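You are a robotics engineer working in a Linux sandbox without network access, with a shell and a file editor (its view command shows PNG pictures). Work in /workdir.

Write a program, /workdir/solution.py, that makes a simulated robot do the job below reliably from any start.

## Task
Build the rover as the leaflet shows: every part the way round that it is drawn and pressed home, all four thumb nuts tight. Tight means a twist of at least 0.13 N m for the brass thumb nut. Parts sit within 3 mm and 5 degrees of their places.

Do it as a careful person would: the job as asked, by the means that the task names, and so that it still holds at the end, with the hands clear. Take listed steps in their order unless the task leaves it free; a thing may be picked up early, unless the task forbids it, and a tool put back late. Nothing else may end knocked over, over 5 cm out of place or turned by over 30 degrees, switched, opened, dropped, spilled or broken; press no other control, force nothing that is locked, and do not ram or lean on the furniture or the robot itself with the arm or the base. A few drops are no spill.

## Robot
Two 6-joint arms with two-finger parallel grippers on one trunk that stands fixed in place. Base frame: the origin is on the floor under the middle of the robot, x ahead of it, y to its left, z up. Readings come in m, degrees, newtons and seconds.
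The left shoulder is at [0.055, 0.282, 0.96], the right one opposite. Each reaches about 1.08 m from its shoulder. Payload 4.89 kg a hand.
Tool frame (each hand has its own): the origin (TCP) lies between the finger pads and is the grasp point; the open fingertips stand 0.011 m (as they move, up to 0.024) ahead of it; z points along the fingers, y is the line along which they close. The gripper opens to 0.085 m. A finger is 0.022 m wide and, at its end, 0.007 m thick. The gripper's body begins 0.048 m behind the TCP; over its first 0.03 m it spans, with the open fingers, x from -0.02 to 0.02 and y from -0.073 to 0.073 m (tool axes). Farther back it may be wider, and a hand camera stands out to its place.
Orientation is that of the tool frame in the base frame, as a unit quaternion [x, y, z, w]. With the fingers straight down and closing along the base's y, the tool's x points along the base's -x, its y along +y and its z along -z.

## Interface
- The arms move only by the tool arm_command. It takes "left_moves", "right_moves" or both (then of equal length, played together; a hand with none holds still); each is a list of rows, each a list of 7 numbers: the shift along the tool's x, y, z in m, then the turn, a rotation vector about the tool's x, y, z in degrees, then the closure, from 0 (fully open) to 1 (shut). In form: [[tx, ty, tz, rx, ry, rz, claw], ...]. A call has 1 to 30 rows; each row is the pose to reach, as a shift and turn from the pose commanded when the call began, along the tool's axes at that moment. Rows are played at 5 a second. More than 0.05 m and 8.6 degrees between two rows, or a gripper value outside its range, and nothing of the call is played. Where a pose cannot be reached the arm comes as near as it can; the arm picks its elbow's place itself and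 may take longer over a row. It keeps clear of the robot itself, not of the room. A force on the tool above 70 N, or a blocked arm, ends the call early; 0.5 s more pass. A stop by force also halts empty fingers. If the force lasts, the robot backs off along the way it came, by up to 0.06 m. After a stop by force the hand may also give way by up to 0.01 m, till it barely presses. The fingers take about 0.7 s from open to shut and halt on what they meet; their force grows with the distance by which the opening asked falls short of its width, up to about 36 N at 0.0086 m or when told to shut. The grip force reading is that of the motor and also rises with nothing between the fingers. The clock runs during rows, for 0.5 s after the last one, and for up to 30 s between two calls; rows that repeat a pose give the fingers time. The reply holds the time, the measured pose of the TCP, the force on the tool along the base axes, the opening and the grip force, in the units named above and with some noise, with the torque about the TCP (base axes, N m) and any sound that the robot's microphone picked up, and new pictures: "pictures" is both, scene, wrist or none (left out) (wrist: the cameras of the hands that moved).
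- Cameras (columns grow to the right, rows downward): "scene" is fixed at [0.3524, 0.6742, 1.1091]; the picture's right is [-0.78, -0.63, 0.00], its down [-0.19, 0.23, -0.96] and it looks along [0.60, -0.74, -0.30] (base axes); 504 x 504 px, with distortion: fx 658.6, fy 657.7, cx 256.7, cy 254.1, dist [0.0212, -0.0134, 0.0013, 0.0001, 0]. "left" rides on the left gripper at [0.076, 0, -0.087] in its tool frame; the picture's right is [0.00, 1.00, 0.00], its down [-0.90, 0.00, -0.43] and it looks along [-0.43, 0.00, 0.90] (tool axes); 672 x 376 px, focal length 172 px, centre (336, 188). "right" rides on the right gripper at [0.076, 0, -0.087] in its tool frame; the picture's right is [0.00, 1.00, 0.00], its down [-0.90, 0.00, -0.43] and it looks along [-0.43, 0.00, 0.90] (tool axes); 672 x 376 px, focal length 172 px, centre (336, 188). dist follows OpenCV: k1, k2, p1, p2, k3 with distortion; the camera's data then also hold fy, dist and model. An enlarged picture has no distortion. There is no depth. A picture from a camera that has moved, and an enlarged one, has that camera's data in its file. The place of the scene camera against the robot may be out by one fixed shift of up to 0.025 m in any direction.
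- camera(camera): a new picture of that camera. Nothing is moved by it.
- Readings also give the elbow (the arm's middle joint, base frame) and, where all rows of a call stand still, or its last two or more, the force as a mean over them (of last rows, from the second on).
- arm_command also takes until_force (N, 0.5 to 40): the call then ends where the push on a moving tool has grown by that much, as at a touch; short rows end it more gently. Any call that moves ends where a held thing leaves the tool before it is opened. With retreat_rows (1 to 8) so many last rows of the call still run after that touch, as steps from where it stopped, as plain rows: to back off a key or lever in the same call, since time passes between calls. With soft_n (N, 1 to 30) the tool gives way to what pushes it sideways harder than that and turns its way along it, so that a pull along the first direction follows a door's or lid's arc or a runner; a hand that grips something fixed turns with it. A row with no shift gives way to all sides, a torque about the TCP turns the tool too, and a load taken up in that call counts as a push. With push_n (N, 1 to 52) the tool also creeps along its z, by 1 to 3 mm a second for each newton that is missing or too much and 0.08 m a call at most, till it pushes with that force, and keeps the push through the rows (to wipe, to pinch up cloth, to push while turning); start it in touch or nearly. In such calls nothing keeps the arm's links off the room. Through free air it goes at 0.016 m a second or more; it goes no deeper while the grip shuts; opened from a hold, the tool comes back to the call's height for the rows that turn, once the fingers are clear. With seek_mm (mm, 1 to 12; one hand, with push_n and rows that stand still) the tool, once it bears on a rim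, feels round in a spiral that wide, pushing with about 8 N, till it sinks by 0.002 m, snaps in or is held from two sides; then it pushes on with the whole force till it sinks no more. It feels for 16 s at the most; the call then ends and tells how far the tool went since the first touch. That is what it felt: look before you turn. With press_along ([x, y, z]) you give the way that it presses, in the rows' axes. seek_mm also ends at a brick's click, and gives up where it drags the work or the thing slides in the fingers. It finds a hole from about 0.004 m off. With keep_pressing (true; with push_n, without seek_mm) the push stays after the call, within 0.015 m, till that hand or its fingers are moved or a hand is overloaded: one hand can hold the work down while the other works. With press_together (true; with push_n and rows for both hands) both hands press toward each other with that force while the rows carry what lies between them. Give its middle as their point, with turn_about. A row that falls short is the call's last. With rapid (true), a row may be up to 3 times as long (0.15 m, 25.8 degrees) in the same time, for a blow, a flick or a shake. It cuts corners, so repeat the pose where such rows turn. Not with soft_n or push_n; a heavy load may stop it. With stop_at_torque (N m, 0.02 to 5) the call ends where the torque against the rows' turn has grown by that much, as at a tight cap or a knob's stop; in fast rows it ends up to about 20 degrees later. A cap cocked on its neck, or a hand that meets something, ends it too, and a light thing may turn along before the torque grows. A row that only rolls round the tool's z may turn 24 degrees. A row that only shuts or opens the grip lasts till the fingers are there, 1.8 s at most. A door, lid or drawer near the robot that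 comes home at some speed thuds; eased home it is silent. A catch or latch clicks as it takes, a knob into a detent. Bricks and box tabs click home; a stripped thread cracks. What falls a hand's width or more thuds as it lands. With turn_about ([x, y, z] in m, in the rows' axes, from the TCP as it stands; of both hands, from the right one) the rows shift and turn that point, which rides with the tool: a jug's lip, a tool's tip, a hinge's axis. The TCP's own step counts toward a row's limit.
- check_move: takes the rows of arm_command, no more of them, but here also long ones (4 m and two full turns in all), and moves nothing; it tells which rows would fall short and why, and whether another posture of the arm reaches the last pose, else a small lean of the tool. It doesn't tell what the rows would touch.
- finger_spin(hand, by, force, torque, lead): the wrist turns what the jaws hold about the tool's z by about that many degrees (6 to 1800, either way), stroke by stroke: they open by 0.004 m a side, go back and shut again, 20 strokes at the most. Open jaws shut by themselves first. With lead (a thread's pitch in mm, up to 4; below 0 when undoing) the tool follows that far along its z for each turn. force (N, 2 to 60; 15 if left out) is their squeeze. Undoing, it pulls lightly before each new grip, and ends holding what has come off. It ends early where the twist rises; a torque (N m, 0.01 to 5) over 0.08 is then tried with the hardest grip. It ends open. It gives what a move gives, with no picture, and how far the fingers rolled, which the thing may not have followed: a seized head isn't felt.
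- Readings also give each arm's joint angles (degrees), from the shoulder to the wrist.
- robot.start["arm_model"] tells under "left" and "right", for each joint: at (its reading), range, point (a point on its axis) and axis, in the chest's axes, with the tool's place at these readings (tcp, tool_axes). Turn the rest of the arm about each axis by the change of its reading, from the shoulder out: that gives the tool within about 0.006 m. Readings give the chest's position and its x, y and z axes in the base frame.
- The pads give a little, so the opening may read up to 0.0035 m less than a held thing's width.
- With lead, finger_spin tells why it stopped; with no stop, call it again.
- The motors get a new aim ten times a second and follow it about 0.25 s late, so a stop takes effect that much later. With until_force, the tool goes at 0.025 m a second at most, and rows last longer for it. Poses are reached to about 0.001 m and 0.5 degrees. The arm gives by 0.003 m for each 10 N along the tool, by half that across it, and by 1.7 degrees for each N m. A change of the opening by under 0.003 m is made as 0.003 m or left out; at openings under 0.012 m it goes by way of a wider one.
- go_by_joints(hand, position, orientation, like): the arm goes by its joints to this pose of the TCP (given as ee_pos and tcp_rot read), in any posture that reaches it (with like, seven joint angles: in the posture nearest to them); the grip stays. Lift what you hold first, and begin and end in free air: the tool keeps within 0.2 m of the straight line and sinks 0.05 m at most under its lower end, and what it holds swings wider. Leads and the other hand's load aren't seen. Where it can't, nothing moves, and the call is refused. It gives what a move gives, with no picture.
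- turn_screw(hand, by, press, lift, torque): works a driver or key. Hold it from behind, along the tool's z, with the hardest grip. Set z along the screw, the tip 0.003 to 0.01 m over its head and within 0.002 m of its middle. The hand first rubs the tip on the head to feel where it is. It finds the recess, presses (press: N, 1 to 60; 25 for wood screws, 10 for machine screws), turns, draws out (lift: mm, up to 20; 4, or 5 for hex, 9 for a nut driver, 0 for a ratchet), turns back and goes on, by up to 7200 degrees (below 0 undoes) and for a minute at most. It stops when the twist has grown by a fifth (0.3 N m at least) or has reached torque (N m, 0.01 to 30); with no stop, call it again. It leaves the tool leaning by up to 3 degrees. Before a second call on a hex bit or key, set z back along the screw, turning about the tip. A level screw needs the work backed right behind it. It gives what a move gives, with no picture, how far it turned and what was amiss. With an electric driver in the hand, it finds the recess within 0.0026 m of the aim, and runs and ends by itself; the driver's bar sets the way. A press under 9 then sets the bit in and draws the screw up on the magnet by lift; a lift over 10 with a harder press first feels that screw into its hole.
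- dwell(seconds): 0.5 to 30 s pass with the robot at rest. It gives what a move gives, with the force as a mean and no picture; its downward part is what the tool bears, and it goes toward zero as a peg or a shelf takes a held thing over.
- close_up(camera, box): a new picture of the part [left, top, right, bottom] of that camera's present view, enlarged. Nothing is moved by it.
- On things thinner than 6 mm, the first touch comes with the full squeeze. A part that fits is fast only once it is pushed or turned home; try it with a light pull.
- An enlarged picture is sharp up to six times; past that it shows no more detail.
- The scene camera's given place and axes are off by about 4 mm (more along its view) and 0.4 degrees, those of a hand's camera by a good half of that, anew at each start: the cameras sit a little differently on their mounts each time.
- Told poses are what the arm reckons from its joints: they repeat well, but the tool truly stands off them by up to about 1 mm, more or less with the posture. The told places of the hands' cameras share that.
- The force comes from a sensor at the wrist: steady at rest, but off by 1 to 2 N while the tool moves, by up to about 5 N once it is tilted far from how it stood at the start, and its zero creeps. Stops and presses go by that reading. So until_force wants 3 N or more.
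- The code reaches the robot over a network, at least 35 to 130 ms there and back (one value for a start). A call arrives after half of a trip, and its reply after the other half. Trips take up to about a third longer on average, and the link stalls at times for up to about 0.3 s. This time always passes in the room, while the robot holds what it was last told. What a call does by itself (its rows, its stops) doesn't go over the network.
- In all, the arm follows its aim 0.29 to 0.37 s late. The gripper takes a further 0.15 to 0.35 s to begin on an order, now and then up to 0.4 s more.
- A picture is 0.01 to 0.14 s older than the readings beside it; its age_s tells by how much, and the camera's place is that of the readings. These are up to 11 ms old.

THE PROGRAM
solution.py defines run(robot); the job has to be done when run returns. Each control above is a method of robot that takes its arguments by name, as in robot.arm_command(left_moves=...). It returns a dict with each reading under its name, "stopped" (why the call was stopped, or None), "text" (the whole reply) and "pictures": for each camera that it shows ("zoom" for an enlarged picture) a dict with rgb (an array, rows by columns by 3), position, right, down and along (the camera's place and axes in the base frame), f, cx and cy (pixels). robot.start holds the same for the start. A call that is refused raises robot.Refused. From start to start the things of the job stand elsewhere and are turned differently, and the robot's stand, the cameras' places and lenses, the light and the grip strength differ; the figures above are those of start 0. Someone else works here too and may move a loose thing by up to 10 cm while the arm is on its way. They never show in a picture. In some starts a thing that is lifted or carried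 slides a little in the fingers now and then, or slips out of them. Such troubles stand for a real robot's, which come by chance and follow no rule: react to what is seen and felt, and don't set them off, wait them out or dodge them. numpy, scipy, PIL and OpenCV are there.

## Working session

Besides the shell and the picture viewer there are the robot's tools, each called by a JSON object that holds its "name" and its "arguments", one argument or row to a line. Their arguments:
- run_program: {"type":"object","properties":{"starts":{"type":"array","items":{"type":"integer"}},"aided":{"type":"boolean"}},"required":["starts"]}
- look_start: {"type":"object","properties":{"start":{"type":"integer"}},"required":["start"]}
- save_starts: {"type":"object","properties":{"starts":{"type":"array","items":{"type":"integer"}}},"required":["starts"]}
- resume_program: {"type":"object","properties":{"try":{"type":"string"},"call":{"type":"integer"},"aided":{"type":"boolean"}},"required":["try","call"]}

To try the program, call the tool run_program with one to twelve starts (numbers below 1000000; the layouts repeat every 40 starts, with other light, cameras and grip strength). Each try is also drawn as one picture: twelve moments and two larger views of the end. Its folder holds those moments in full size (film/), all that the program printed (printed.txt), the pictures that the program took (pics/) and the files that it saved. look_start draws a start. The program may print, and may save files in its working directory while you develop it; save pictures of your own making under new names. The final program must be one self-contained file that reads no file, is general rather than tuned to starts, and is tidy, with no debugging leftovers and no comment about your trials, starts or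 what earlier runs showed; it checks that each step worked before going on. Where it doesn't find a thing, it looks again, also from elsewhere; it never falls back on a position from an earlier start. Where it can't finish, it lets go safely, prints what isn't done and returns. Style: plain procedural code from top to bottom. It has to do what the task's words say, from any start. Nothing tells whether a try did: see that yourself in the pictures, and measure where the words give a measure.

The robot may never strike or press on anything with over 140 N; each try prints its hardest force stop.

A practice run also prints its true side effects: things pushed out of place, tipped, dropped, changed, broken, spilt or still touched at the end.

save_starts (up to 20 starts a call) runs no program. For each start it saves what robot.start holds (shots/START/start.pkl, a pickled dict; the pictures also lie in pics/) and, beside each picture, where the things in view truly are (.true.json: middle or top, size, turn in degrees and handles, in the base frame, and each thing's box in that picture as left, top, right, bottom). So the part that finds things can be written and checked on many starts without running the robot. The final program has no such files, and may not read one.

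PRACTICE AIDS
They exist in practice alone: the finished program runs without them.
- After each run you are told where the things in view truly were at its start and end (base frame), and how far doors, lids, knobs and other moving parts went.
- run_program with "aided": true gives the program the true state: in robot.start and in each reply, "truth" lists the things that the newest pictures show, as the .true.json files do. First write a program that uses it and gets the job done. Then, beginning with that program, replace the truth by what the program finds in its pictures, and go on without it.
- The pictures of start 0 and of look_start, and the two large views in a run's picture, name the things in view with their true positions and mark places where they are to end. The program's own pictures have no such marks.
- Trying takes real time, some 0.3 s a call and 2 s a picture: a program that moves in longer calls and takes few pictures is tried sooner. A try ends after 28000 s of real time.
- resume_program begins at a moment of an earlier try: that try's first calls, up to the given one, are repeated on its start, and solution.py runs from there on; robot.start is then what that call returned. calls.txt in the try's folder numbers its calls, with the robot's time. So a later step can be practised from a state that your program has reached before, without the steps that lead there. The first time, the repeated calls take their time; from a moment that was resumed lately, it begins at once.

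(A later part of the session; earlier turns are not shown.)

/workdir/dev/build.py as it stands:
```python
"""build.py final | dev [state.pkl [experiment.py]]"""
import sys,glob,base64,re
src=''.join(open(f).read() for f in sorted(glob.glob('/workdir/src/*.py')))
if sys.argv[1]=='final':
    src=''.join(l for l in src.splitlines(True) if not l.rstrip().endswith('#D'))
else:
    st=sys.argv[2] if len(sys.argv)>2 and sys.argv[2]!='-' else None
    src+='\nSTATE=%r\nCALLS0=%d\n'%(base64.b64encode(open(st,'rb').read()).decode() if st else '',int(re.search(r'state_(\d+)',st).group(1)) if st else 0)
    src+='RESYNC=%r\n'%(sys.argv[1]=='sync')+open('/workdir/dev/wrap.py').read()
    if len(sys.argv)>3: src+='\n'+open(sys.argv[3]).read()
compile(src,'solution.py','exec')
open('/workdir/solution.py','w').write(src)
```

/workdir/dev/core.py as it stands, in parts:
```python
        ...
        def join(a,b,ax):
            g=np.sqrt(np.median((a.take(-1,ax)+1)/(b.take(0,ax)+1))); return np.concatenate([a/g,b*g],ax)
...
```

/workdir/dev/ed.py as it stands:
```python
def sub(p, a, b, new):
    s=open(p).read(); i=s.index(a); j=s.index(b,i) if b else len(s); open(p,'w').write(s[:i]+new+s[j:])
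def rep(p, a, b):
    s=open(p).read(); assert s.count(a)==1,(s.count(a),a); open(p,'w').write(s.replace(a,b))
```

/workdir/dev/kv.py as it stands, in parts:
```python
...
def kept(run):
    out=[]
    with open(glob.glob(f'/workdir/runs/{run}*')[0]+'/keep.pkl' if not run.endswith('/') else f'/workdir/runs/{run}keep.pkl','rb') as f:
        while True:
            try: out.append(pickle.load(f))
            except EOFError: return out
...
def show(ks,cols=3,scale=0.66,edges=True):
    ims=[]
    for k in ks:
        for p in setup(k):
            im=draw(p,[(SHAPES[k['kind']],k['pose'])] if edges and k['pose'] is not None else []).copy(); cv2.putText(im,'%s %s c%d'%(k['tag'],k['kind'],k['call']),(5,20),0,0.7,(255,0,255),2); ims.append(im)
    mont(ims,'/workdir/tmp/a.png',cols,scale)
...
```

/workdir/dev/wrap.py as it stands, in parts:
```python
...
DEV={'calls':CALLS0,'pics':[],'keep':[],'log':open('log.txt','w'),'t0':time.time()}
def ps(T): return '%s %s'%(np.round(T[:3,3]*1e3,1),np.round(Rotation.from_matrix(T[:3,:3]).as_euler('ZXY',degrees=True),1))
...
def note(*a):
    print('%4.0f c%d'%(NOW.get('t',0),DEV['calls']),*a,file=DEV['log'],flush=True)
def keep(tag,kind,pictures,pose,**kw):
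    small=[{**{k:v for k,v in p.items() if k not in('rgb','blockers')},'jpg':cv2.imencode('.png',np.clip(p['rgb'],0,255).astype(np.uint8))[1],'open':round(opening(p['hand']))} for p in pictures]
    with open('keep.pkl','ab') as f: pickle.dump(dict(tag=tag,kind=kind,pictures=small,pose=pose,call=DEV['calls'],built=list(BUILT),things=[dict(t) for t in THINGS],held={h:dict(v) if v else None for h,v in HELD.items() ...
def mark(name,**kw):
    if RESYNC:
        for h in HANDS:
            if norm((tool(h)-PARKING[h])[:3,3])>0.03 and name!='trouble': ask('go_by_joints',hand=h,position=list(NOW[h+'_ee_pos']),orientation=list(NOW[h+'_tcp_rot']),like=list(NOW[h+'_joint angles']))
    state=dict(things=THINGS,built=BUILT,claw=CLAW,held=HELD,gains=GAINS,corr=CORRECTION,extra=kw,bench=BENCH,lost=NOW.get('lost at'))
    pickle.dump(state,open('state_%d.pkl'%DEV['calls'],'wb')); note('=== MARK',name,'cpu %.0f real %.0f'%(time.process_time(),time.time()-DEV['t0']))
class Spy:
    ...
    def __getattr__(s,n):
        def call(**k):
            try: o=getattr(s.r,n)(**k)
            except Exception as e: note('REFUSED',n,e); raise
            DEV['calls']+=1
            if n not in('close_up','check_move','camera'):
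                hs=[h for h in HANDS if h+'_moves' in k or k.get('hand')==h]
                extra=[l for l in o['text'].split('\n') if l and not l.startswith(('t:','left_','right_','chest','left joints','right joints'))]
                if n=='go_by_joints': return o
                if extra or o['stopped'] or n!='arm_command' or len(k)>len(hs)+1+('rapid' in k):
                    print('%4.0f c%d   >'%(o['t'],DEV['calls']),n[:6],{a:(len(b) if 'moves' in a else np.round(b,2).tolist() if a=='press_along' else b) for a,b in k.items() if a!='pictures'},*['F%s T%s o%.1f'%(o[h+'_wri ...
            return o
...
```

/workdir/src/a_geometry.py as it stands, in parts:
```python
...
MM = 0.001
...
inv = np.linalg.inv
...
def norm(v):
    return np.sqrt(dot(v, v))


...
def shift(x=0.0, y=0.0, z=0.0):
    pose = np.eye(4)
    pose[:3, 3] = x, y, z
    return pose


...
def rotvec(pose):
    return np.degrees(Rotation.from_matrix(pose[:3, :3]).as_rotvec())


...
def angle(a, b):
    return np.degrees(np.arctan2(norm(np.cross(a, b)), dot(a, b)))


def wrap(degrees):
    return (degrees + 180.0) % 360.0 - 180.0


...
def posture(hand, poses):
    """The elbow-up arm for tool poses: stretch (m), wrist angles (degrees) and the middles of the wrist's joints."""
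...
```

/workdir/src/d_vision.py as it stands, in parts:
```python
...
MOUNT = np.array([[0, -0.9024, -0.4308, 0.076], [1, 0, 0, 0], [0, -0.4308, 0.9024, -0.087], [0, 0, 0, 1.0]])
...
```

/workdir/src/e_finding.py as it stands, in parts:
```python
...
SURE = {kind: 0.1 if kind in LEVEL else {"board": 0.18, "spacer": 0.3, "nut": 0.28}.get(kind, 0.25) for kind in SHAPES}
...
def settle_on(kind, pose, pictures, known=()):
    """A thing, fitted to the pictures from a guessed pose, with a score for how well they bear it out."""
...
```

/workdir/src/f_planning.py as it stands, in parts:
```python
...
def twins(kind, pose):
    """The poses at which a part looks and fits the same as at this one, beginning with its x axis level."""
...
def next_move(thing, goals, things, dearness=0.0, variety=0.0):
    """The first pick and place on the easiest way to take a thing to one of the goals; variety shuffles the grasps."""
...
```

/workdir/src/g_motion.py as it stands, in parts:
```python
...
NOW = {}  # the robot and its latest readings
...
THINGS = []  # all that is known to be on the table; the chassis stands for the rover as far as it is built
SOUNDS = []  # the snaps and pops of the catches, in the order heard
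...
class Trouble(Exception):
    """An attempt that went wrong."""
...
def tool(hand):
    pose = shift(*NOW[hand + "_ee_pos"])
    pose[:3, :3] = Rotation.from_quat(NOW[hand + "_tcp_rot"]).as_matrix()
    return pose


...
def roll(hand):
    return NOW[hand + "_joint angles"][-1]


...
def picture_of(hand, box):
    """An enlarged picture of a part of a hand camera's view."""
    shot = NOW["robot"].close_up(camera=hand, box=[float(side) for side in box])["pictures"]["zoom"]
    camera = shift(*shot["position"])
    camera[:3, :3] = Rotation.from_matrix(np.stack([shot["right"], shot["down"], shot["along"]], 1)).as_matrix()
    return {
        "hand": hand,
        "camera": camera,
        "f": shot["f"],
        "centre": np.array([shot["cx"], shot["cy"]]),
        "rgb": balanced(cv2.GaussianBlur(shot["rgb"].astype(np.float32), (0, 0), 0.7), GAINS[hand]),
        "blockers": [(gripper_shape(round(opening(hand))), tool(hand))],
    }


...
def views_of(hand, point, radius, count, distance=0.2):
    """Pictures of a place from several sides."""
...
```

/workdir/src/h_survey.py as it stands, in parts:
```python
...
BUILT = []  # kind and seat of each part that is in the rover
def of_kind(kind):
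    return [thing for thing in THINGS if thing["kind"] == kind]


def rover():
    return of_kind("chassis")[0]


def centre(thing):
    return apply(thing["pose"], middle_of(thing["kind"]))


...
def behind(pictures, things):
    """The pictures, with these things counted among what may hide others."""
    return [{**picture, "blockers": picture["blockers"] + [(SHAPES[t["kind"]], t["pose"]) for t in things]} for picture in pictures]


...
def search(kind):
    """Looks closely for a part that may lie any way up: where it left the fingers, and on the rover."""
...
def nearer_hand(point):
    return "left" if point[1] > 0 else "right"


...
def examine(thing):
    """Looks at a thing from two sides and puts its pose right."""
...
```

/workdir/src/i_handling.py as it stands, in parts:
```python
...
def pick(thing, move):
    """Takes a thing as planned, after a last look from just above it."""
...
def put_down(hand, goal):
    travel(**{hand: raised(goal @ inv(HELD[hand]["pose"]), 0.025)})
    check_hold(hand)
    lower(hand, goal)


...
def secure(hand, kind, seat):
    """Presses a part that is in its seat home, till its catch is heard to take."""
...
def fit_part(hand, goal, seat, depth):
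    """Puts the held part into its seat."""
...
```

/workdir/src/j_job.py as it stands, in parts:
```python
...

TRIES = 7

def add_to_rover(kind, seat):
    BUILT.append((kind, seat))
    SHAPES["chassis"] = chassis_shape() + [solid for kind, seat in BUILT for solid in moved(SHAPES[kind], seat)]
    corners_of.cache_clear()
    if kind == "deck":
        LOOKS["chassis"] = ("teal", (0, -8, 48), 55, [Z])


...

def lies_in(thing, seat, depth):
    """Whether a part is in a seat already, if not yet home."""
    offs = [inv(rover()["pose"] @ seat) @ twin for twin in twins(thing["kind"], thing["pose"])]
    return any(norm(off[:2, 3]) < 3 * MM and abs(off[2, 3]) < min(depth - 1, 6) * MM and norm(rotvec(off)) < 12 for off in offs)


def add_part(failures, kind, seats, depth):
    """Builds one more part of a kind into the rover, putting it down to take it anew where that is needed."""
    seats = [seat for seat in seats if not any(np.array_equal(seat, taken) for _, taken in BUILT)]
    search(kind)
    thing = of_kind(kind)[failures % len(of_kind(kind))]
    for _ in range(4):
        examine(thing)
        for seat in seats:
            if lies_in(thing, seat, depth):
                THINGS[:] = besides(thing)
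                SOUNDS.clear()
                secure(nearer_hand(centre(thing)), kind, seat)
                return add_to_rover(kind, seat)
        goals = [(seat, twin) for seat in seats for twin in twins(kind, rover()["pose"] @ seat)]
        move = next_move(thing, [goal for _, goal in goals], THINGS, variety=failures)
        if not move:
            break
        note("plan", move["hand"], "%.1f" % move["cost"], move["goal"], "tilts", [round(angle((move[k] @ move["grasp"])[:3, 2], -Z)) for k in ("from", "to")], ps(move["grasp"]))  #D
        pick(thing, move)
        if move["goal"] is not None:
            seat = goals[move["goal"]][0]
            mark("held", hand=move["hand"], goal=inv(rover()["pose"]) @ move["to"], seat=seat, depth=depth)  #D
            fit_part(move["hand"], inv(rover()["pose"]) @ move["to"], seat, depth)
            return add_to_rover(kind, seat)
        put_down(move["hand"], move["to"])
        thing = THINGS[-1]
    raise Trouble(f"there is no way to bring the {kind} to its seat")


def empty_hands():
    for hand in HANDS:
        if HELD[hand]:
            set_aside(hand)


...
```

```bash
cd /workdir; cat > tmp/edit1.py <<'EOF'
import sys; sys.path.insert(0,'dev')
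from ed import *
rep('src/g_motion.py','''    return NOW[hand + "_joint angles"][-1]''','''    return float(posture(hand, tool(hand))["roll"])''')
rep('src/g_motion.py','''    camera = shift(*shot["position"])
    camera[:3, :3] = Rotation.from_matrix(np.stack([shot["right"], shot["down"], shot["along"]], 1)).as_matrix()
''','')
rep('src/g_motion.py','''"camera": camera,''','''"camera": tool(hand) @ MOUNT,''')
sub('src/j_job.py','def lies_in','''def empty_hands''','''def lies_in(thing, seat, depth):
    """Whether a part is in a seat already, if not yet home."""
    offs = [inv(rover()["pose"] @ seat) @ twin for twin in twins(thing["kind"], thing["pose"])]
    return any(norm(off[:2, 3]) < 3 * MM and abs(off[2, 3]) < min(depth + 1, 7) * MM and norm(rotvec(off)) < 12 for off in offs)


def taken_seat(kind, seats, depth):
    """The seat, if any, in which an attempt has left a part."""
    point = centre(rover())
    pictures = views_of(nearer_hand(point), point, 0.1, 2, 0.24)
    rover()["pose"] = settle_on("chassis", rover()["pose"], pictures)["pose"]
    for seat in seats:
        guesses = [rover()["pose"] @ seat @ shift(0, 0, out * MM) for out in (0, 4)]
        best = max((settle_on(kind, guess, behind(pictures, [rover()])) for guess in guesses), key=lambda thing: thing["score"])
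        note("in seat?", kind, ps(inv(guesses[0]) @ best["pose"]), "%.2f" % best["score"])  #D
        keep("seat", kind, pictures, best["pose"])  #D
        if best["score"] > 1.2 * SURE[kind] and lies_in(best, seat, depth):
            THINGS[:] = [thing for thing in THINGS if thing["kind"] != kind or norm(centre(thing) - centre(best)) > 0.01]
            return seat
    return None


def add_part(failures, kind, seats, depth):
    """Builds one more part of a kind into the rover, putting it down to take it anew where that is needed."""
    seats = [seat for seat in seats if not any(np.array_equal(seat, taken) for _, taken in BUILT)]
    SOUNDS.clear()
    seat = taken_seat(kind, seats, depth) if failures else None
    if seat is not None:
        secure(nearer_hand(centre(rover())), kind, seat)
        return add_to_rover(kind, seat)
    search(kind)
    thing = of_kind(kind)[failures % len(of_kind(kind))]
    for _ in range(4):
        examine(thing)
        goals = [(seat, twin) for seat in seats for twin in twins(kind, rover()["pose"] @ seat)]
        move = next_move(thing, [goal for _, goal in goals], THINGS, variety=failures)
        if not move:
            break
        note("plan", move["hand"], "%.1f" % move["cost"], move["goal"], "tilts", [round(angle((move[k] @ move["grasp"])[:3, 2], -Z)) for k in ("from", "to")], ps(move["grasp"]))  #D
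        pick(thing, move)
        if move["goal"] is not None:
            seat = goals[move["goal"]][0]
            mark("held", hand=move["hand"], goal=inv(rover()["pose"]) @ move["to"], seat=seat, depth=depth)  #D
            fit_part(move["hand"], inv(rover()["pose"]) @ move["to"], seat, depth)
            return add_to_rover(kind, seat)
        put_down(move["hand"], move["to"])
        thing = THINGS[-1]
    raise Trouble(f"there is no way to bring the {kind} to its seat")


''')
rep('dev/wrap.py',"for a,b in k.items() if a!='pictures'}","for a,b in k.items() if a not in('pictures','turn_about','press_along')}")
rep('dev/wrap.py',"' | '.join(extra),","re.sub('; the commanded pose[^|]*| \\((left|right) hand\\)|: the (force on the tool changed by as much as was|torque grew by the amount) asked','',' | '.join(extra)),")
rep('dev/wrap.py',"len(k)>len(hs)+1+('rapid' in k)","len(k)>len(hs)+1+('rapid' in k)+('turn_about' in k)")
rep('dev/wrap.py',"'%4.0f c%d   >'%(o['t'],DEV['calls']),n[:6],{","'%4.0f c%d   >'%(o['t'],DEV['calls']),n[:6].replace('arm_co',''),{")
EOF
python tmp/edit1.py; ls runs/027_start34/state*; sed -i 's/^TRIES = 7/TRIES = 3/' src/j_job.py; python dev/build.py dev runs/027_start34/state_511.pkl;  sed -i 's/^TRIES = 3/TRIES = 7/' src/j_job.py; cd dev; (nohup python p1.py 3 5 7 25 26 30 14 23 > ../tmp/p_a.txt 2>&1 &)
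```

```text
runs/027_start34/state_429.pkl
runs/027_start34/state_438.pkl
runs/027_start34/state_439.pkl
runs/027_start34/state_475.pkl
runs/027_start34/state_511.pkl
runs/027_start34/state_520.pkl
runs/027_start34/state_561.pkl
runs/027_start34/state_597.pkl
runs/027_start34/state_600.pkl
runs/027_start34/state_640.pkl
runs/027_start34/state_643.pkl
runs/027_start34/state_683.pkl
runs/027_start34/state_688.pkl
runs/027_start34/state_728.pkl
runs/027_start34/state_731.pkl
runs/027_start34/state_771.pkl
runs/027_start34/state_774.pkl
runs/027_start34/state_814.pkl
runs/027_start34/state_819.pkl
solution.py:2011: SyntaxWarning: invalid escape sequence '\('
  else: real_run(Spy(robot))
```

{"name": "resume_program", "arguments": {
  "try": "027_start34",
  "call": 511
}}

```text
start 34: the program ran to its end; ended at 1298 s after 212 calls; force stops 0; side effects: none; picture: runs/028_start34/film.png
truly, at the start (base frame, m): rover chassis middle [0.649, 0.04, 0.767], turned -95.0 degrees; orange nine volt battery middle [0.543, 0.36, 0.753], turned -89.0 degrees; white spacer middle [0.758, 0.173, 0.754], turned -2.0 degrees; white spacer middle [0.541, 0.401, 0.759], turned 148.0 degrees; white spacer middle [0.604, 0.367, 0.759], turned -52.0 degrees; white spacer middle [0.49, 0.372, 0.759], turned 84.0 degrees; teal deck middle [0.712, 0.314, 0.764], turned 12.0 degrees; red-ended gear motor middle [0.529, 0.242, 0.756], turned -89.0 degrees; rover wheel middle [0.543, 0.283, 0.773], turned -91.0 degrees; blue-ended gear motor middle [0.592, -0.159, 0.756], turned -98.0 degrees; rover wheel middle [0.557, -0.208, 0.773], turned -92.0 degrees; red bumper middle [0.633, -0.09, 0.747], turned 15.0 degrees; brass thumb nut middle [0.716, -0.131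, 0.751], turned -70.0 degrees; brass thumb nut middle [0.667, -0.216, 0.75], turned -62.0 degrees; brass thumb nut middle [0.718, -0.248, 0.75], turned 65.0 degrees; brass thumb nut middle [0.75, -0.304, 0.75], turned 171.0 degrees
truly, at the end (base frame, m): rover chassis middle [0.611, 0.038, 0.767], turned 175.0 degrees; white spacer middle [0.567, -0.034, 0.771], turned 38.0 degrees; white spacer middle [0.577, 0.083, 0.771], turned 68.0 degrees; teal deck middle [0.61, 0.031, 0.792], turned 175.0 degrees; rover wheel middle [0.668, 0.028, 0.769], turned -92.0 degrees; blue-ended gear motor middle [0.568, 0.016, 0.768], turned 176.0 degrees; rover wheel middle [0.552, 0.037, 0.769], turned -94.0 degrees; red bumper middle [0.617, 0.114, 0.767], turned -5.0 degrees; brass thumb nut middle [0.651, 0.077, 0.793], turned -135.0 degrees; brass thumb nut middle [0.641, -0.04, 0.793], turned -123.0 degrees; brass thumb nut middle [0.598, -0.092, 0.75], turned 168.0 degrees; brass thumb nut middle [0.577, 0.083, 0.793], turned 173.0 degrees; red driver board middle [0.609, 0.025, 0.8], turned 176.0 degrees; range sensor middle [0.615, 0.102, 0.806], turned 176.0 degrees; orange beacon middle [0.605, -0.033, 0.803], turned 153.0 degrees; white parts tray middle [0.621, 0.305, 0.748], turned -89.0 degrees
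solution.py:2011: SyntaxWarning: invalid escape sequence '\('
  print('%4.0f c%d   >'%(o['t'],DEV['calls']),n[:6].replace('arm_co',''),{a:(len(b) if 'moves' in a else np.round(b,2).tolist() if a=='press_along' else b) for a,b in k.items() if a not in('pictures','turn_about','press_along')},*['F%s T%s o%.1f'%(o[h+'_wrist_force'],o[h+'_torque'],o[h+'_opening']*1e3) for h in hs],re.sub('; the commanded pose[^|]*| \((left|right) hand\)|: the (force on the tool changed by as much as was|torque grew by the amount) asked','',' | '.join(extra)),file=DEV['log'],flush=True)
Mishap: the rover is not where it was
The rover is built.
```

```bash
cd /workdir; sed -i "s/re.sub('; the commanded/re.sub(r'; the commanded/" dev/wrap.py; grep -v "stop_at_torque.*o[12][0-9].[0-9] $" runs/028_start34/log.txt | cut -c1-170
```

```text
 875 c515 examine nut [ 751.  -303.3  747. ] [-12.    1.    0.5] -> [ 750.6 -304.1  744.7] [9.2 0.  0. ] [0.45 0.45 0.45]
 875 c515 plan right 2.6 32 tilts [0, 0] [-0.   0.  27.4] [-90.   0. 180.]
 885 c517 pick nut right width 19.8 33.8 last look [-0.2  0.5 -0.3] [-0.  0.  0.] 0.49
 887 c518   >  {'right_moves': 8, 'until_force': 6} F[-1.5, -1.2, 0.8] T[0.17, -0.2, 0.0] o33.6 
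 889 c519 gripped [ 0.3 -0.1 -0.1] [-0.3  0.1  0.1] 20.0
 890 c520 === MARK held cpu 10 real 1849
 894 c522 hold nut [-0.2  0.3  0.1] [-0.  -0.   0.1] 0.57 slid [-1.1  0.3  1. ] [-0.  -0.  -2.4] 0.58
 894 c523 rover [611.3  34.1 739.8] [-4.5  0.   0.2] 0.16
 894 c523 TROUBLE the rover is not where it was
 894 c523 === MARK trouble cpu 13 real 1858
 905 c525   >  {'right_moves': 12, 'until_force': 8} F[-1.6, -1.2, 3.6] T[0.15, -0.12, 0.0] o20.0 
 905 c525 put down [ 0.3  0.3 -0.1] [-0.  0.  0.]
 916 c554 rover in stock [611.6  41.7 739.8] [-3.7 -0.  -0. ] [0.37 0.3 ]
 916 c554 stock tan 43 lea 29 whi 23 cha 100 boa 31 sen 49 lam 38 nut 42 nut 48
 932 c558 in seat? nut [-0.9 -5.1  6.2] [ -7.9 -25.3  -5.5] 0.02
 932 c558 in seat? nut [2.9 3.4 4.7] [  7.3   2.2 -10.8] 0.01
 938 c562 examine nut [ 717.3 -129.   745.2] [-5.6  8.9 -2.1] -> [ 716.3 -129.9  745.9] [ 1.6  7.5 -0.9] [0.52 0.52]
 938 c562 plan right 3.6 32 tilts [8, 0] [-0.   0.  28.9] [-90.   0. 180.]
 945 c564 pick nut right width 19.8 33.8 last look [-0.2  0.1 -0.2] [-0.  0.  0.] 0.53
 948 c565   >  {'right_moves': 8, 'until_force': 6} F[-1.3, -1.5, 0.8] T[0.2, -0.18, -0.01] o33.6 
 949 c566 gripped [0.4 0.4 0. ] [-0.4 -0.3 -0.1] 20.0
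 951 c567 === MARK held cpu 31 real 1923
 955 c569 hold nut [-0.2  0.4  0.2] [-0.   0.   0.3] 0.55 slid [-1.8  0.3  1.8] [-0.   0.  -3.4] 0.57
 955 c570 rover [612.4  39.6 739.9] [-3.8 -0.   0.1] 0.43
 959 c571 lined up [-0.12  0.76 10.16]
 961 c572   >  {'right_moves': 5, 'until_force': 6} F[-0.8, -0.8, 1.1] T[0.1, -0.17, -0.02] o20.0 stopped in row 5
 961 c572 nut on [-0.04 -0.53  4.35] [-0.8, -0.8, 1.1] [ 0.1  0.4 29.2] [ -90.    -0.2 -180. ]
 965 c573 nut started [-0.23 -1.06  3.75] [-0.5, -0.8, -0.1]
 968 c576 rover [611.8  39.6 740. ] [-4.5 -0.4 -0.1] 0.41
 968 c576 steadying right room 54 tilt 44 [19.61  4.97]
 977 c578   >  {'right_moves': 5, 'until_force': 5} F[-0.2, -1.7, 2.5] T[0.2, -0.06, 0.12] o0.0 stopped in row 5
 979 c579   >  {'right_moves': 6, 'push_n': 14, 'keep_pressing': True} F[-1.1, -2.0, 12.8] T[0.34, -0.15, 0.12] o0.0 
 979 c579 holding [-0.5  0.2  6.8] [ 0.   0.2 -0.4]
 982 c581 rover [611.1  39.7 740.5] [-4.7 -0.2  0.2] 0.54
 985 c582   >  {'left_moves': 7, 'until_force': 6} F[1.4, -1.2, -0.1] T[0.16, 0.18, 0.03] o31.6 
 985 c582 at nut [-0.6 -0.3 -0.1] [ 0.  -0.1  0. ]
 989 c583 stroke [651.   78.6 816.4] [176.3   0.  179.9] -164.77988393272702 164.99035367848052 33.9 [-0.3, -1.8, 12.8]
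 998 c585 stroke [651.   79.1 816.7] [ 176.2    0.1 -179.9] -165.3384663119409 165.16113821972417 33.3 [-1.1, -2.1, 13.1]
1006 c587 stroke [651.6  78.9 816.5] [ 176.4    0.  -180. ] -164.9944903039103 164.90092896253344 33.8 [-1.2, -2.0, 13.0]
1015 c589 stroke [651.   79.2 816.6] [ 176.6   -0.  -179.9] -164.83498571263036 164.78231702416312 33.3 [-1.2, -2.0, 13.0]
1023 c591 stroke [651.4  78.9 816.1] [ 176.4    0.  -180. ] -164.93928197391838 164.89545486691983 33.8 [-1.0, -2.1, 13.0]
1032 c593 stroke [651.3  79.  816.3] [176.4  -0.1 180. ] -164.91029953184295 164.86117639134085 33.7 [-1.1, -1.4, 14.6]
1040 c595   >  {'rapid': True, 'left_moves': 15, 'stop_at_torque': 0.19} F[0.9, -1.9, -0.4] T[0.17, 0.1, -0.15] o19.2 stopped in row 7
1040 c595 stroke [651.7  78.6 816.7] [ 41.4  -0.1 179.8] -164.78917919086976 -60.0912799101845 34.2 [-0.9, -1.6, 14.8]
1043 c597   >  {'rapid': True, 'left_moves': 4, 'stop_at_torque': 0.19} F[0.5, -2.4, -0.2] T[0.26, 0.01, -0.05] o19.2 stopped in row 4
1043 c597 stroke [651.9  78.9 817.1] [ 22.3  -0.2 179.8] -60.928566513177735 -40.907444683628555 33.7 [-0.8, -1.9, 14.9]
1050 c602 rover [610.8  40.3 740.5] [-4.8 -0.3 -0.1] 0.56
1050 c603 seated [ 0.2  0.1 -0.3] [-0.   0.3 -0.2] 0.58 []
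1050 c603 === MARK nut cpu 39 real 2164
1056 c607 examine nut [ 749.1 -302.1  749.5] [92.4  0.7 -3.2] -> [ 750.7 -303.4  744.6] [88.9 -0.   0. ] [0.51 0.5 ]
1056 c607 plan right 2.5 9 tilts [0, 0] [-0.   0.  27.4] [-90.   0. 180.]
1063 c609 pick nut right width 19.8 33.8 last look [ 0.3 -0.1 -0.2] [-0.  0.  0.] 0.50
1065 c610   >  {'right_moves': 8, 'until_force': 6} F[-1.1, -1.4, 0.6] T[0.2, -0.14, -0.01] o33.6 
1066 c611 gripped [-0.   0.3 -0.4] [-0.2  0.1 -0.2] 20.0
1068 c612 === MARK held cpu 43 real 2184
1072 c614 hold nut [0.1 0.4 0.1] [ 0.   0.  -0.1] 0.43 slid [-0.5  0.4  0.8] [-0.   0.  -0.9] 0.44
1072 c615 rover [611.8  39.9 739.6] [-4.4 -0.2  0. ] 0.22
1076 c616 lined up [0.78 0.06 9.14]
1078 c617   >  {'right_moves': 5, 'until_force': 6} F[-0.6, -1.3, 1.2] T[0.21, -0.14, -0.01] o20.0 stopped in row 5
1078 c617 nut on [-0.44  0.35  4.13] [-0.6, -1.3, 1.2] [-0.1  0.4 27.2] [ -90.     0.3 -180. ]
1082 c618 nut started [-0.31  0.24  3.54] [-1.2, -1.7, 0.7]
1086 c621 rover [611.   40.4 739.6] [-5.  -0.1 -0. ] 0.47
1086 c621 steadying right room 48 tilt 44 [22.23  5.24]
1093 c623   >  {'right_moves': 5, 'until_force': 5} F[-1.6, -1.5, 1.1] T[0.32, -0.12, -0.15] o0.0 stopped in row 5
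1095 c624   >  {'right_moves': 6, 'push_n': 14, 'keep_pressing': True} F[-4.3, -2.0, 14.0] T[0.36, 0.06, -0.11] o0.0 
1095 c624 holding [ 0.6 -0.4  6.7] [-0.1  0.3 -0.2]
1098 c626 rover [610.4  39.8 740.6] [-4.9 -0.3  0.3] 0.65
1101 c627   >  {'left_moves': 7, 'until_force': 6} F[0.6, -1.1, -0.1] T[0.13, 0.06, -0.01] o30.4 
1101 c627 at nut [-0.2  0.3 -0.7] [-0.1  0.1 -0. ]
1105 c628 stroke [576.8  85.2 815.9] [174.5  -0.1 180. ] -165.2921379782608 165.09009404338553 33.8 [-0.9, -1.6, 13.9]
1113 c630 stroke [577.   85.  816.8] [ 174.4   -0.1 -179.9] -165.40064747337172 165.17947754283688 33.6 [-1.2, -1.7, 14.2]
1122 c632 stroke [577.   85.1 815.9] [ 174.8    0.  -180. ] -164.73772481880025 164.7884076901152 34.1 [-1.0, -1.8, 14.5]
1131 c634 stroke [578.1  85.3 816.8] [ 174.7    0.1 -179.9] -164.77249190205242 164.98698320652375 33.6 [-1.0, -1.8, 14.0]
1139 c636 stroke [578.8  85.3 816.7] [174.7   0.1 179.9] -165.11257377274723 165.03812219780798 33.2 [-1.0, -1.5, 14.5]
1149 c638 stroke [577.6  85.2 816.3] [ 174.8    0.1 -180. ] -165.0184567524994 164.86109164053858 33.5 [-1.4, -2.1, 14.2]
1156 c640   >  {'rapid': True, 'left_moves': 15, 'stop_at_torque': 0.19} F[1.3, -1.4, -0.3] T[0.22, 0.04, -0.15] o19.2 stopped in row 4
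1156 c640 stroke [577.4  85.  816.9] [  91.    -0.2 -179.9] -164.99330851021298 -111.34235110687483 34.4 [-1.7, -2.2, 14.3]
1159 c642   >  {'rapid': True, 'left_moves': 4, 'stop_at_torque': 0.19} F[0.9, -2.3, -0.6] T[0.21, -0.03, -0.11] o19.2 stopped in row 4
1159 c642 stroke [576.8  84.8 817.2] [  80.6   -0.3 -179.9] -112.1666538913971 -100.96977764608583 33.5 [-1.8, -2.3, 14.5]
1166 c647 rover [610.1  40.  740.3] [-4.7 -0.1  0. ] 0.57
1166 c648 seated [ 0.1  0.1 -0.4] [0.  0.5 0.3] 0.59 []
1166 c648 === MARK nut cpu 50 real 2546
1172 c652 examine board [ 590.9 -357.8  751.1] [108.8   0.6 -30.6] -> [ 591.  -358.4  750.9] [108.9   0.2 -32.3] [0.44]
1172 c652 plan right 5.9 0 tilts [17, 15] [ 4.1 -0.5 17.2] [  -0.    0. -165.]
1177 c654 pick board right width 59.0 73.0 last look [-0.4 -0.  -0. ] [-0.  0.  0.] 0.43
1180 c655   >  {'right_moves': 8, 'until_force': 6} F[-1.4, -1.8, 0.1] T[0.26, -0.21, -0.04] o73.2 
1182 c656 gripped [0.2 0.2 0.7] [-0.2 -0.4  0.2] 58.8
1184 c657 === MARK held cpu 51 real 2569
1187 c659 hold board [ 0.1  0.4 -0.2] [ 0.  -0.   0.1] 0.37 slid [ 0.2  0.4 -0.4] [ 0.  -0.   0.2] 0.37
1187 c660 rover [610.4  40.6 739.7] [-3.9 -0.  -0.1] 0.39
1192 c661 lined up [-0.52 -0.27 15.2 ]
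1194 c662   >  {'right_moves': 5, 'until_force': 12} F[-2.3, -1.6, 5.7] T[0.16, -0.22, -0.04] o58.8 
1194 c662 went in [-0.25  0.26  1.43] [-2.3, -1.6, 5.7]
1196 c663   >  {'right_moves': 8, 'push_n': 35} F[-7.0, -4.2, 31.0] T[0.3, 0.03, -0.07] o58.8 heard: snap
1196 c663 pressed at [  5.2 -14.3  73.9] [  -0.3    0.4 -165.2]
1198 c664   >  {'right_moves': 4, 'push_n': 2} F[0.0, 0.0, 3.2] T[0.41, -0.2, -0.1] o58.8 
1198 c664 pressed [ 0.44  0.38 -2.46] [0.0, 0.0, 3.2]
1201 c667 rover [610.5  39.9 739.5] [-4.3 -0.1 -0.2] 0.41
1201 c668 seated [-0.4  0.6  0.6] [ 0.2 -0.2  0.3] 0.43 ['snap']
1201 c668 === MARK board cpu 58 real 2608
1208 c672 examine sensor [505.5 -58.9 748.4] [-117.5  -88.3   26.8] -> [505.1 -58.8 748.4] [-144.3  -90.     0. ] [0.54]
1208 c672 plan right 6.2 0 tilts [60, 30] [  0.  -18.2  28.3] [ 90.   0. 150.]
1214 c674 pick sensor right width 44.8 58.8 last look [-0.   0.3 -0.2] [-0.  0.  0.] 0.62
1216 c675   >  {'right_moves': 8, 'until_force': 6} F[-2.1, -2.0, -1.4] T[0.4, -0.12, -0.3] o58.4 
1218 c676 gripped [-0.1 -0.3 -0.2] [-0.4 -0.1 -0.2] 44.8
1220 c677 === MARK held cpu 59 real 2626
1223 c679 hold sensor [-0.   0.4  0.3] [-0.   0.1 -1.9] 0.55 slid [-0.8  0.4  1.6] [-0.1  0.1 -0.8] 0.57
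1223 c680 rover [610.6  39.9 739.4] [-4.4 -0.1 -0.1] 0.54
1227 c682 hold sensor [0.1 0.4 0.4] [ 0.   0.1 -1.1] 0.48 slid [-0.8  0.3  1.6] [-0.1  0.  -0.9] 0.50
1227 c683 rover [610.3  39.8 739.3] [-4.2 -0.3 -0.1] 0.51
1227 c683 lined up [ 0.31  0.31 11.96]
1230 c684   >  {'right_moves': 5, 'until_force': 12} F[-2.3, -3.0, 4.2] T[0.43, -0.21, -0.05] o44.8 
1230 c684 went in [ 0.25 -0.15  1.79] [-2.3, -3.0, 4.2]
1230 c684 pressed [ 0.25 -0.15  1.79] [-2.3, -3.0, 4.2]
1234 c686 easiest right 0.92948973 1.11730694407519
1238 c688   >  {'right_moves': 3, 'until_force': 8} F[-2.3, -2.3, 3.5] T[0.37, -0.15, 0.06] o85.2 
1241 c689   >  {'right_moves': 10, 'push_n': 52} F[-10.0, -7.7, 51.0] T[0.03, 0.09, -0.08] o87.2 
1241 c689 pushed [0.3 0.8 0.5] [-0.1  0.2 -0.6]
1242 c690 easiest right 0.92948973 1.0555815231313683
1245 c692   >  {'right_moves': 3, 'until_force': 8} F[-0.9, -1.7, 2.0] T[0.27, -0.2, -0.02] o85.2 
1248 c693   >  {'right_moves': 10, 'push_n': 52} F[-11.2, -6.9, 52.2] T[-0.18, 0.12, 0.09] o86.8 
1248 c693 pushed [0.9 1.2 0.8] [ 0.1 -0.  -0.4]
1250 c695 rover [610.8  39.3 739.7] [-4.5 -0.3 -0.1] 0.45
1250 c696 seated [-0.4  0.6  1.2] [ 0.  -0.1 -0.2] 0.45 []
1250 c696 === MARK sensor cpu 65 real 2684
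1256 c700 examine lamp [ 720.1 -366.2  741. ] [131.4  87.6 154. ] -> [ 717.9 -366.3  748.9] [107.3  84.2 177.2] [0.21 0.54]
1256 c700 plan right 8.0 0 tilts [51, 45] [  0.  -20.   17.5] [ -90.    0. -135.]
1261 c702 pick lamp right width 17.8 31.8 last look [0.6 0.1 0.1] [-0.  0.  0.] 0.46
1264 c703   >  {'right_moves': 8, 'until_force': 6} F[-0.7, -2.1, 1.8] T[0.05, 0.13, 0.26] o32.0 
1265 c704 gripped [-0.1  0.1 -0.5] [-0.  -0.1  0. ] 17.6
1267 c705 === MARK held cpu 67 real 2702
1270 c707 hold lamp [-0.5  0.3 -0.2] [-0.1 -0.1  0.7] 0.36 slid [-0.1  0.3 -0.7] [-0.1 -0.1  0.8] 0.37
1270 c708 rover [611.3  39.7 740.6] [-4.5 -0.1 -0. ] 0.47
1274 c710 hold lamp [-0.5  0.3 -0.2] [-0.1 -0.1  0.6] 0.28 slid [-0.2  0.3 -1.7] [ 0.   0.  -0.8] 0.30
1274 c711 rover [611.   39.7 740.5] [-4.4 -0.   0. ] 0.45
1274 c711 lined up [-0.01  0.32 10.8 ]
1279 c712   >  {'right_moves': 5, 'until_force': 12} F[-1.0, -3.3, 0.7] T[0.32, -0.17, -0.05] o17.6 
1279 c712 went in [ 0.26 -0.43 -0.78] [-1.0, -3.3, 0.7]
1281 c713   >  {'right_moves': 8, 'push_n': 35} F[-9.1, -2.2, 36.2] T[0.68, 0.04, -0.01] o17.6 
1281 c713 pressed at [  0.  -91.7  71.3] [ -89.9    0.3 -134.5]
1283 c714   >  {'right_moves': 4, 'push_n': 2} F[-1.1, -2.6, 3.3] T[0.37, -0.11, 0.0] o17.6 
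1283 c714 pressed [ 0.72 -0.07 -0.74] [-1.1, -2.6, 3.3]
1286 c716 easiest right 0.9166667 1.1454035467446768
1290 c718   >  {'right_moves': 3, 'until_force': 8} F[-1.3, -1.8, 1.6] T[0.22, -0.18, 0.03] o0.0 
1292 c719   >  {'right_moves': 10, 'push_n': 45} F[-9.3, -5.1, 44.0] T[0.09, 0.05, 0.0] o0.0 heard: snap
1292 c719 pushed [1.5 0.4 0.4] [-0.3 -0.1 -0.1]
1294 c721 rover [611.1  39.1 739.4] [-4.9 -0.1 -0.1] 0.35
1294 c722 seated [ 0.1 -0.2 -0.4] [-0.  -0.3 -0. ] 0.14 ['snap']
1294 c722 === MARK lamp cpu 74 real 2769
1298 c723 END cpu 74 real 2771
```

View /workdir/runs/028_start34/film.png

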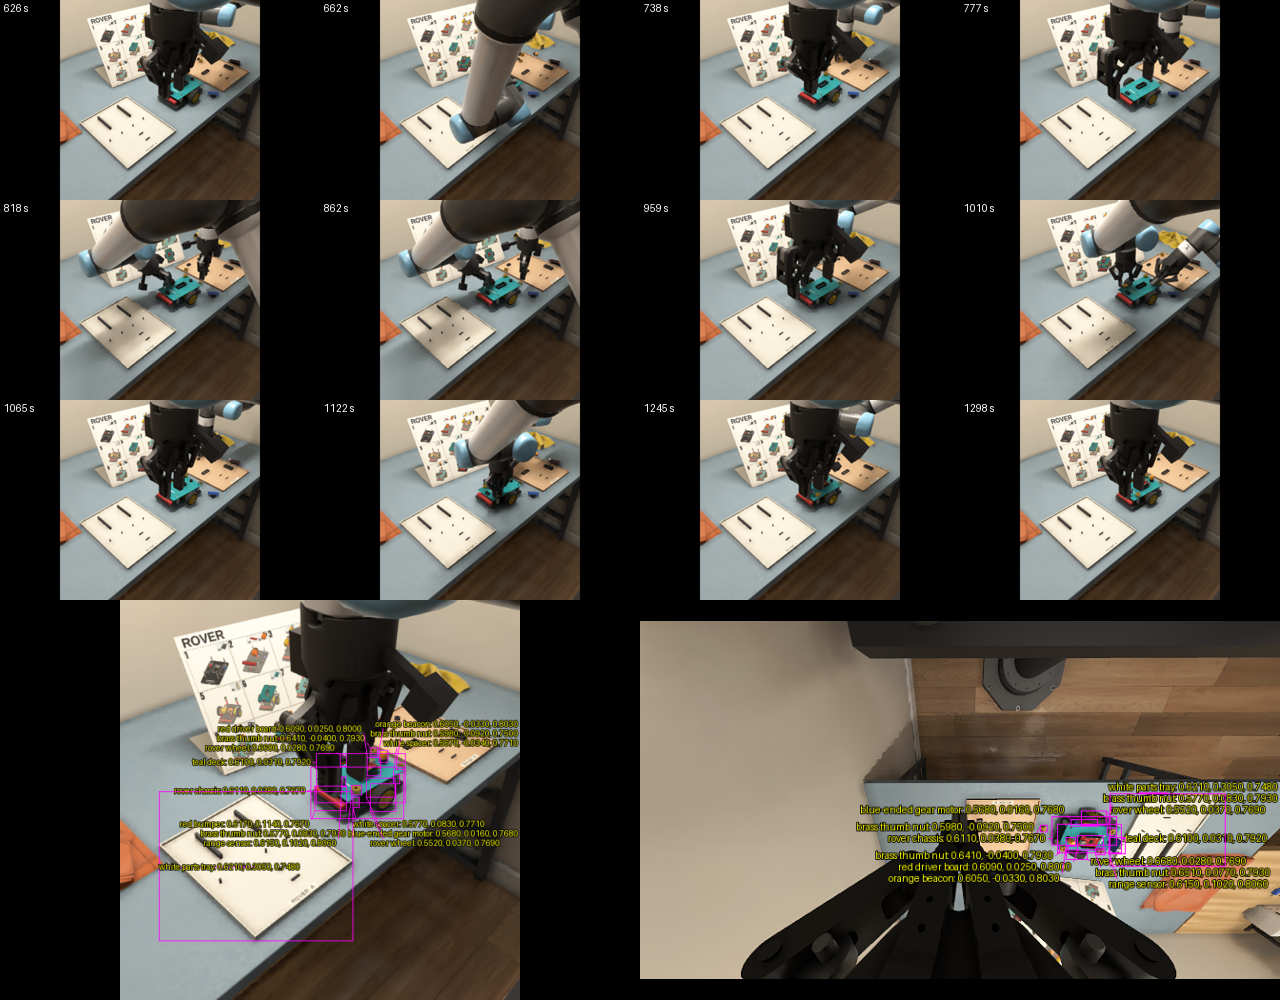

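```bash
cd /workdir; for r in runs/021_start1 runs/022*; do echo $r; grep -B3 "pushed" $r/log.txt | grep -v easiest | cut -c1-200 | head -9; grep -m1 " rover \[" $r/log.txt; done; cat tmp/p_a.txt; cd dev; python - <<'EOF'
from kv import *
K=kept('028_start34/')
ks=[k for k in K if k['call']>=668 and k['tag'] in('seated','hold')]
show(ks,3,0.66)
EOF
```

```text
runs/021_start1
 130 c91   > arm_co {'left_moves': 6, 'push_n': 40, 'press_along': [-0.0, 0.0, 1.0]} F[-10.3, 5.5, 39.2] T[0.02, 0.37, -0.01] o0.0 
 130 c91 push 40 [ 0.5 -0.  -0.7] [ 0.2  0.  -0.1]
 132 c92   > arm_co {'left_moves': 6, 'push_n': 50, 'press_along': [-0.0, -0.0, 1.0]} F[-11.3, 5.6, 50.3] T[0.08, 0.4, 0.0] o0.0 
 132 c92 pushed [ 0.6 -0.  -0.8] [ 0.2 -0.  -0.3]
 108 c75 rover [785.3  51.6 739.8] [-44.9  -0.2   0.1] 0.64
runs/022_start2
 150 c103   > arm_co {'right_moves': 3, 'until_force': 8} F[-0.7, 0.3, 0.1] T[-0.05, -0.08, -0.01] o85.2 
 152 c104   > arm_co {'right_moves': 10, 'push_n': 50, 'press_along': [-0.0, 0.02, 1.0]} F[-3.8, -4.8, 49.2] T[-0.19, 0.53, -0.01] o85.9 
 152 c104 pushed [2.  0.2 0.7] [ 0.2  0.3 -0.4]
 107 c72 rover [782.7  86.3 740. ] [-89.9   0.1   0.1] 0.62
runs/022_start34
 224 c161   > arm_co {'left_moves': 3, 'until_force': 8} F[0.0, -1.2, 0.4] T[0.17, 0.0, -0.01] o84.8 
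 226 c162   > arm_co {'left_moves': 10, 'push_n': 50, 'press_along': [0.0, -0.02, 1.0]} F[-10.0, 2.8, 49.4] T[0.53, 0.31, 0.0] o86.0 heard: snap
 226 c162 pushed [ 1.4 -0.7 -0.2] [ 0.3  0.2 -0.5]
 105 c72 rover [607.2  28.7 740.2] [-0.5 -0.   0.1] 0.65
runs/022_start4
 154 c103   > arm_co {'right_moves': 3, 'until_force': 8} F[0.0, -0.3, 1.0] T[-0.03, -0.01, 0.02] o85.3 
 156 c104   > arm_co {'right_moves': 10, 'push_n': 50, 'press_along': [0.0, 0.02, 1.0]} F[-12.0, -4.4, 49.4] T[-0.3, 0.39, 0.02] o85.9 heard: snap
 156 c104 pushed [ 0.6  0.7 -0.3] [ 0.2 -0.2 -0.6]
 110 c72 rover [795.1 -82.7 740. ] [-179.9   -0.    -0.1] 0.54
runs/022_start6
 144 c103   > arm_co {'right_moves': 3, 'until_force': 8} F[0.5, -0.2, 0.2] T[0.02, 0.08, 0.01] o85.2 
 147 c104   > arm_co {'right_moves': 10, 'push_n': 50, 'press_along': [0.0, 0.02, 1.0]} F[-7.0, -5.1, 49.9] T[-0.24, 0.56, 0.08] o86.1 
 147 c104 pushed [1.  0.3 0.4] [ 0.   0.2 -0.4]
 104 c72 rover [770.3 -34.5 739.8] [-89.9   0.1   0. ] 0.64
{'chassis': 4, 'bumper': 2848, 'battery': 2134, 'red motor': 2880, 'wheel': 720, 'spacer': 2140, 'deck': 50, 'nut': 720, 'board': 1258, 'lamp': 716, 'sensor': 830, 'blue motor': 2880} 9.051857709884644 [544, 1167]
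3: site 3.0 r6.9 [773.  32.] y90 |bat L6 |bum R3 |red L4 |blu R4 |whe L3 R4(15/15) |spa L3 L2 L3(15/15) L4(16/15) |dec L3 |nut R2 R3 R2 R4(12/15) |boa R3 |sen NONE |lam NONE 113s
5: site 2.4 r6.4 [779. -25.] y0 |bat L6 |bum R3 |red L4 |blu R4 |whe L3 R3 |spa L2 L3 L3(15/15) L3(15/15) |dec L3 |nut R3 R2 R4(16/15) R4(14/15) |boa R3 |sen NONE |lam R8(49/45) 112s
7: site 4.2 l8.4 [826.  61.] y0 |bat L4 |bum R19(45/45)> L7(60/30) |red L4 |blu R15> L4(15/15) |whe L3 R3 |spa L2 L5(29/30) L3 L5(29/30) |dec L4 |nut R13> R2 R3 R3(11/15) L3 |boa R3(16/15) |sen NONE |lam R16(16/0)> R6(60/30) 120s
25: site 3.4 l7.3 [793.  81.] y75 |bat L4 |bum R5(11/15) |red L4 |blu R4 |whe L3 R4(15/15) |spa L3 L2 L8(47/45) L3(13/15) |dec L3 |nut R4(15/15) R3 R14(44/45)> L2 R3(16/15) |boa R2 |sen NONE |lam R8(34/60) 94s
26: site 3.4 l7.0 [794.  53.] y-15 |bat L4 |bum R18(32/60)> R7(60/30) |red L4 |blu L5(14/15) |whe R3 L3 |spa L3 L3 L2 L10(30/60) |dec L3 |nut R5(13/15) R4(17/15) R4 R4(12/15) |boa R3 |sen NONE |lam R8(49/45) 66s
30: site 6.8 CHASSIS STUCK |bat L7(16/15) |bum R19(42/45)> R7(60/30) |red L6 |blu R5(16/15) |whe L4 R5(0/15) |spa L2 L3(15/15) L3(15/15) L5(30/30) |dec L5(21/15) |nut R4(5/15) R4(7/15) R15> L4(15/15) NONE |boa R4(16/15) |sen NONE |lam R9(48/45) 63s
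14: site 4.0 l8.7 [825.  53.] y-15 |bat L4 |bum R19(42/45)> R7(60/30) |red L13> L4 |blu R5(16/15) |whe L3 R3 |spa L3 L3 L3 L3(15/15) |dec L6(14/15) |nut R2 R5(14/15) R4(15/15) R4(15/15) |boa R3 |sen R7(44/45) |lam NONE 85s
23: site 2.2 l6.0 [705.  95.] y90 |bat L5 |bum R3 |red L4 |blu R3 |whe L3 R3 |spa L2 L2 L3 L3 |dec L3 |nut R2 R3 R3 R5(14/15) |boa R2 |sen R6(58/30) |lam NONE 81s
```

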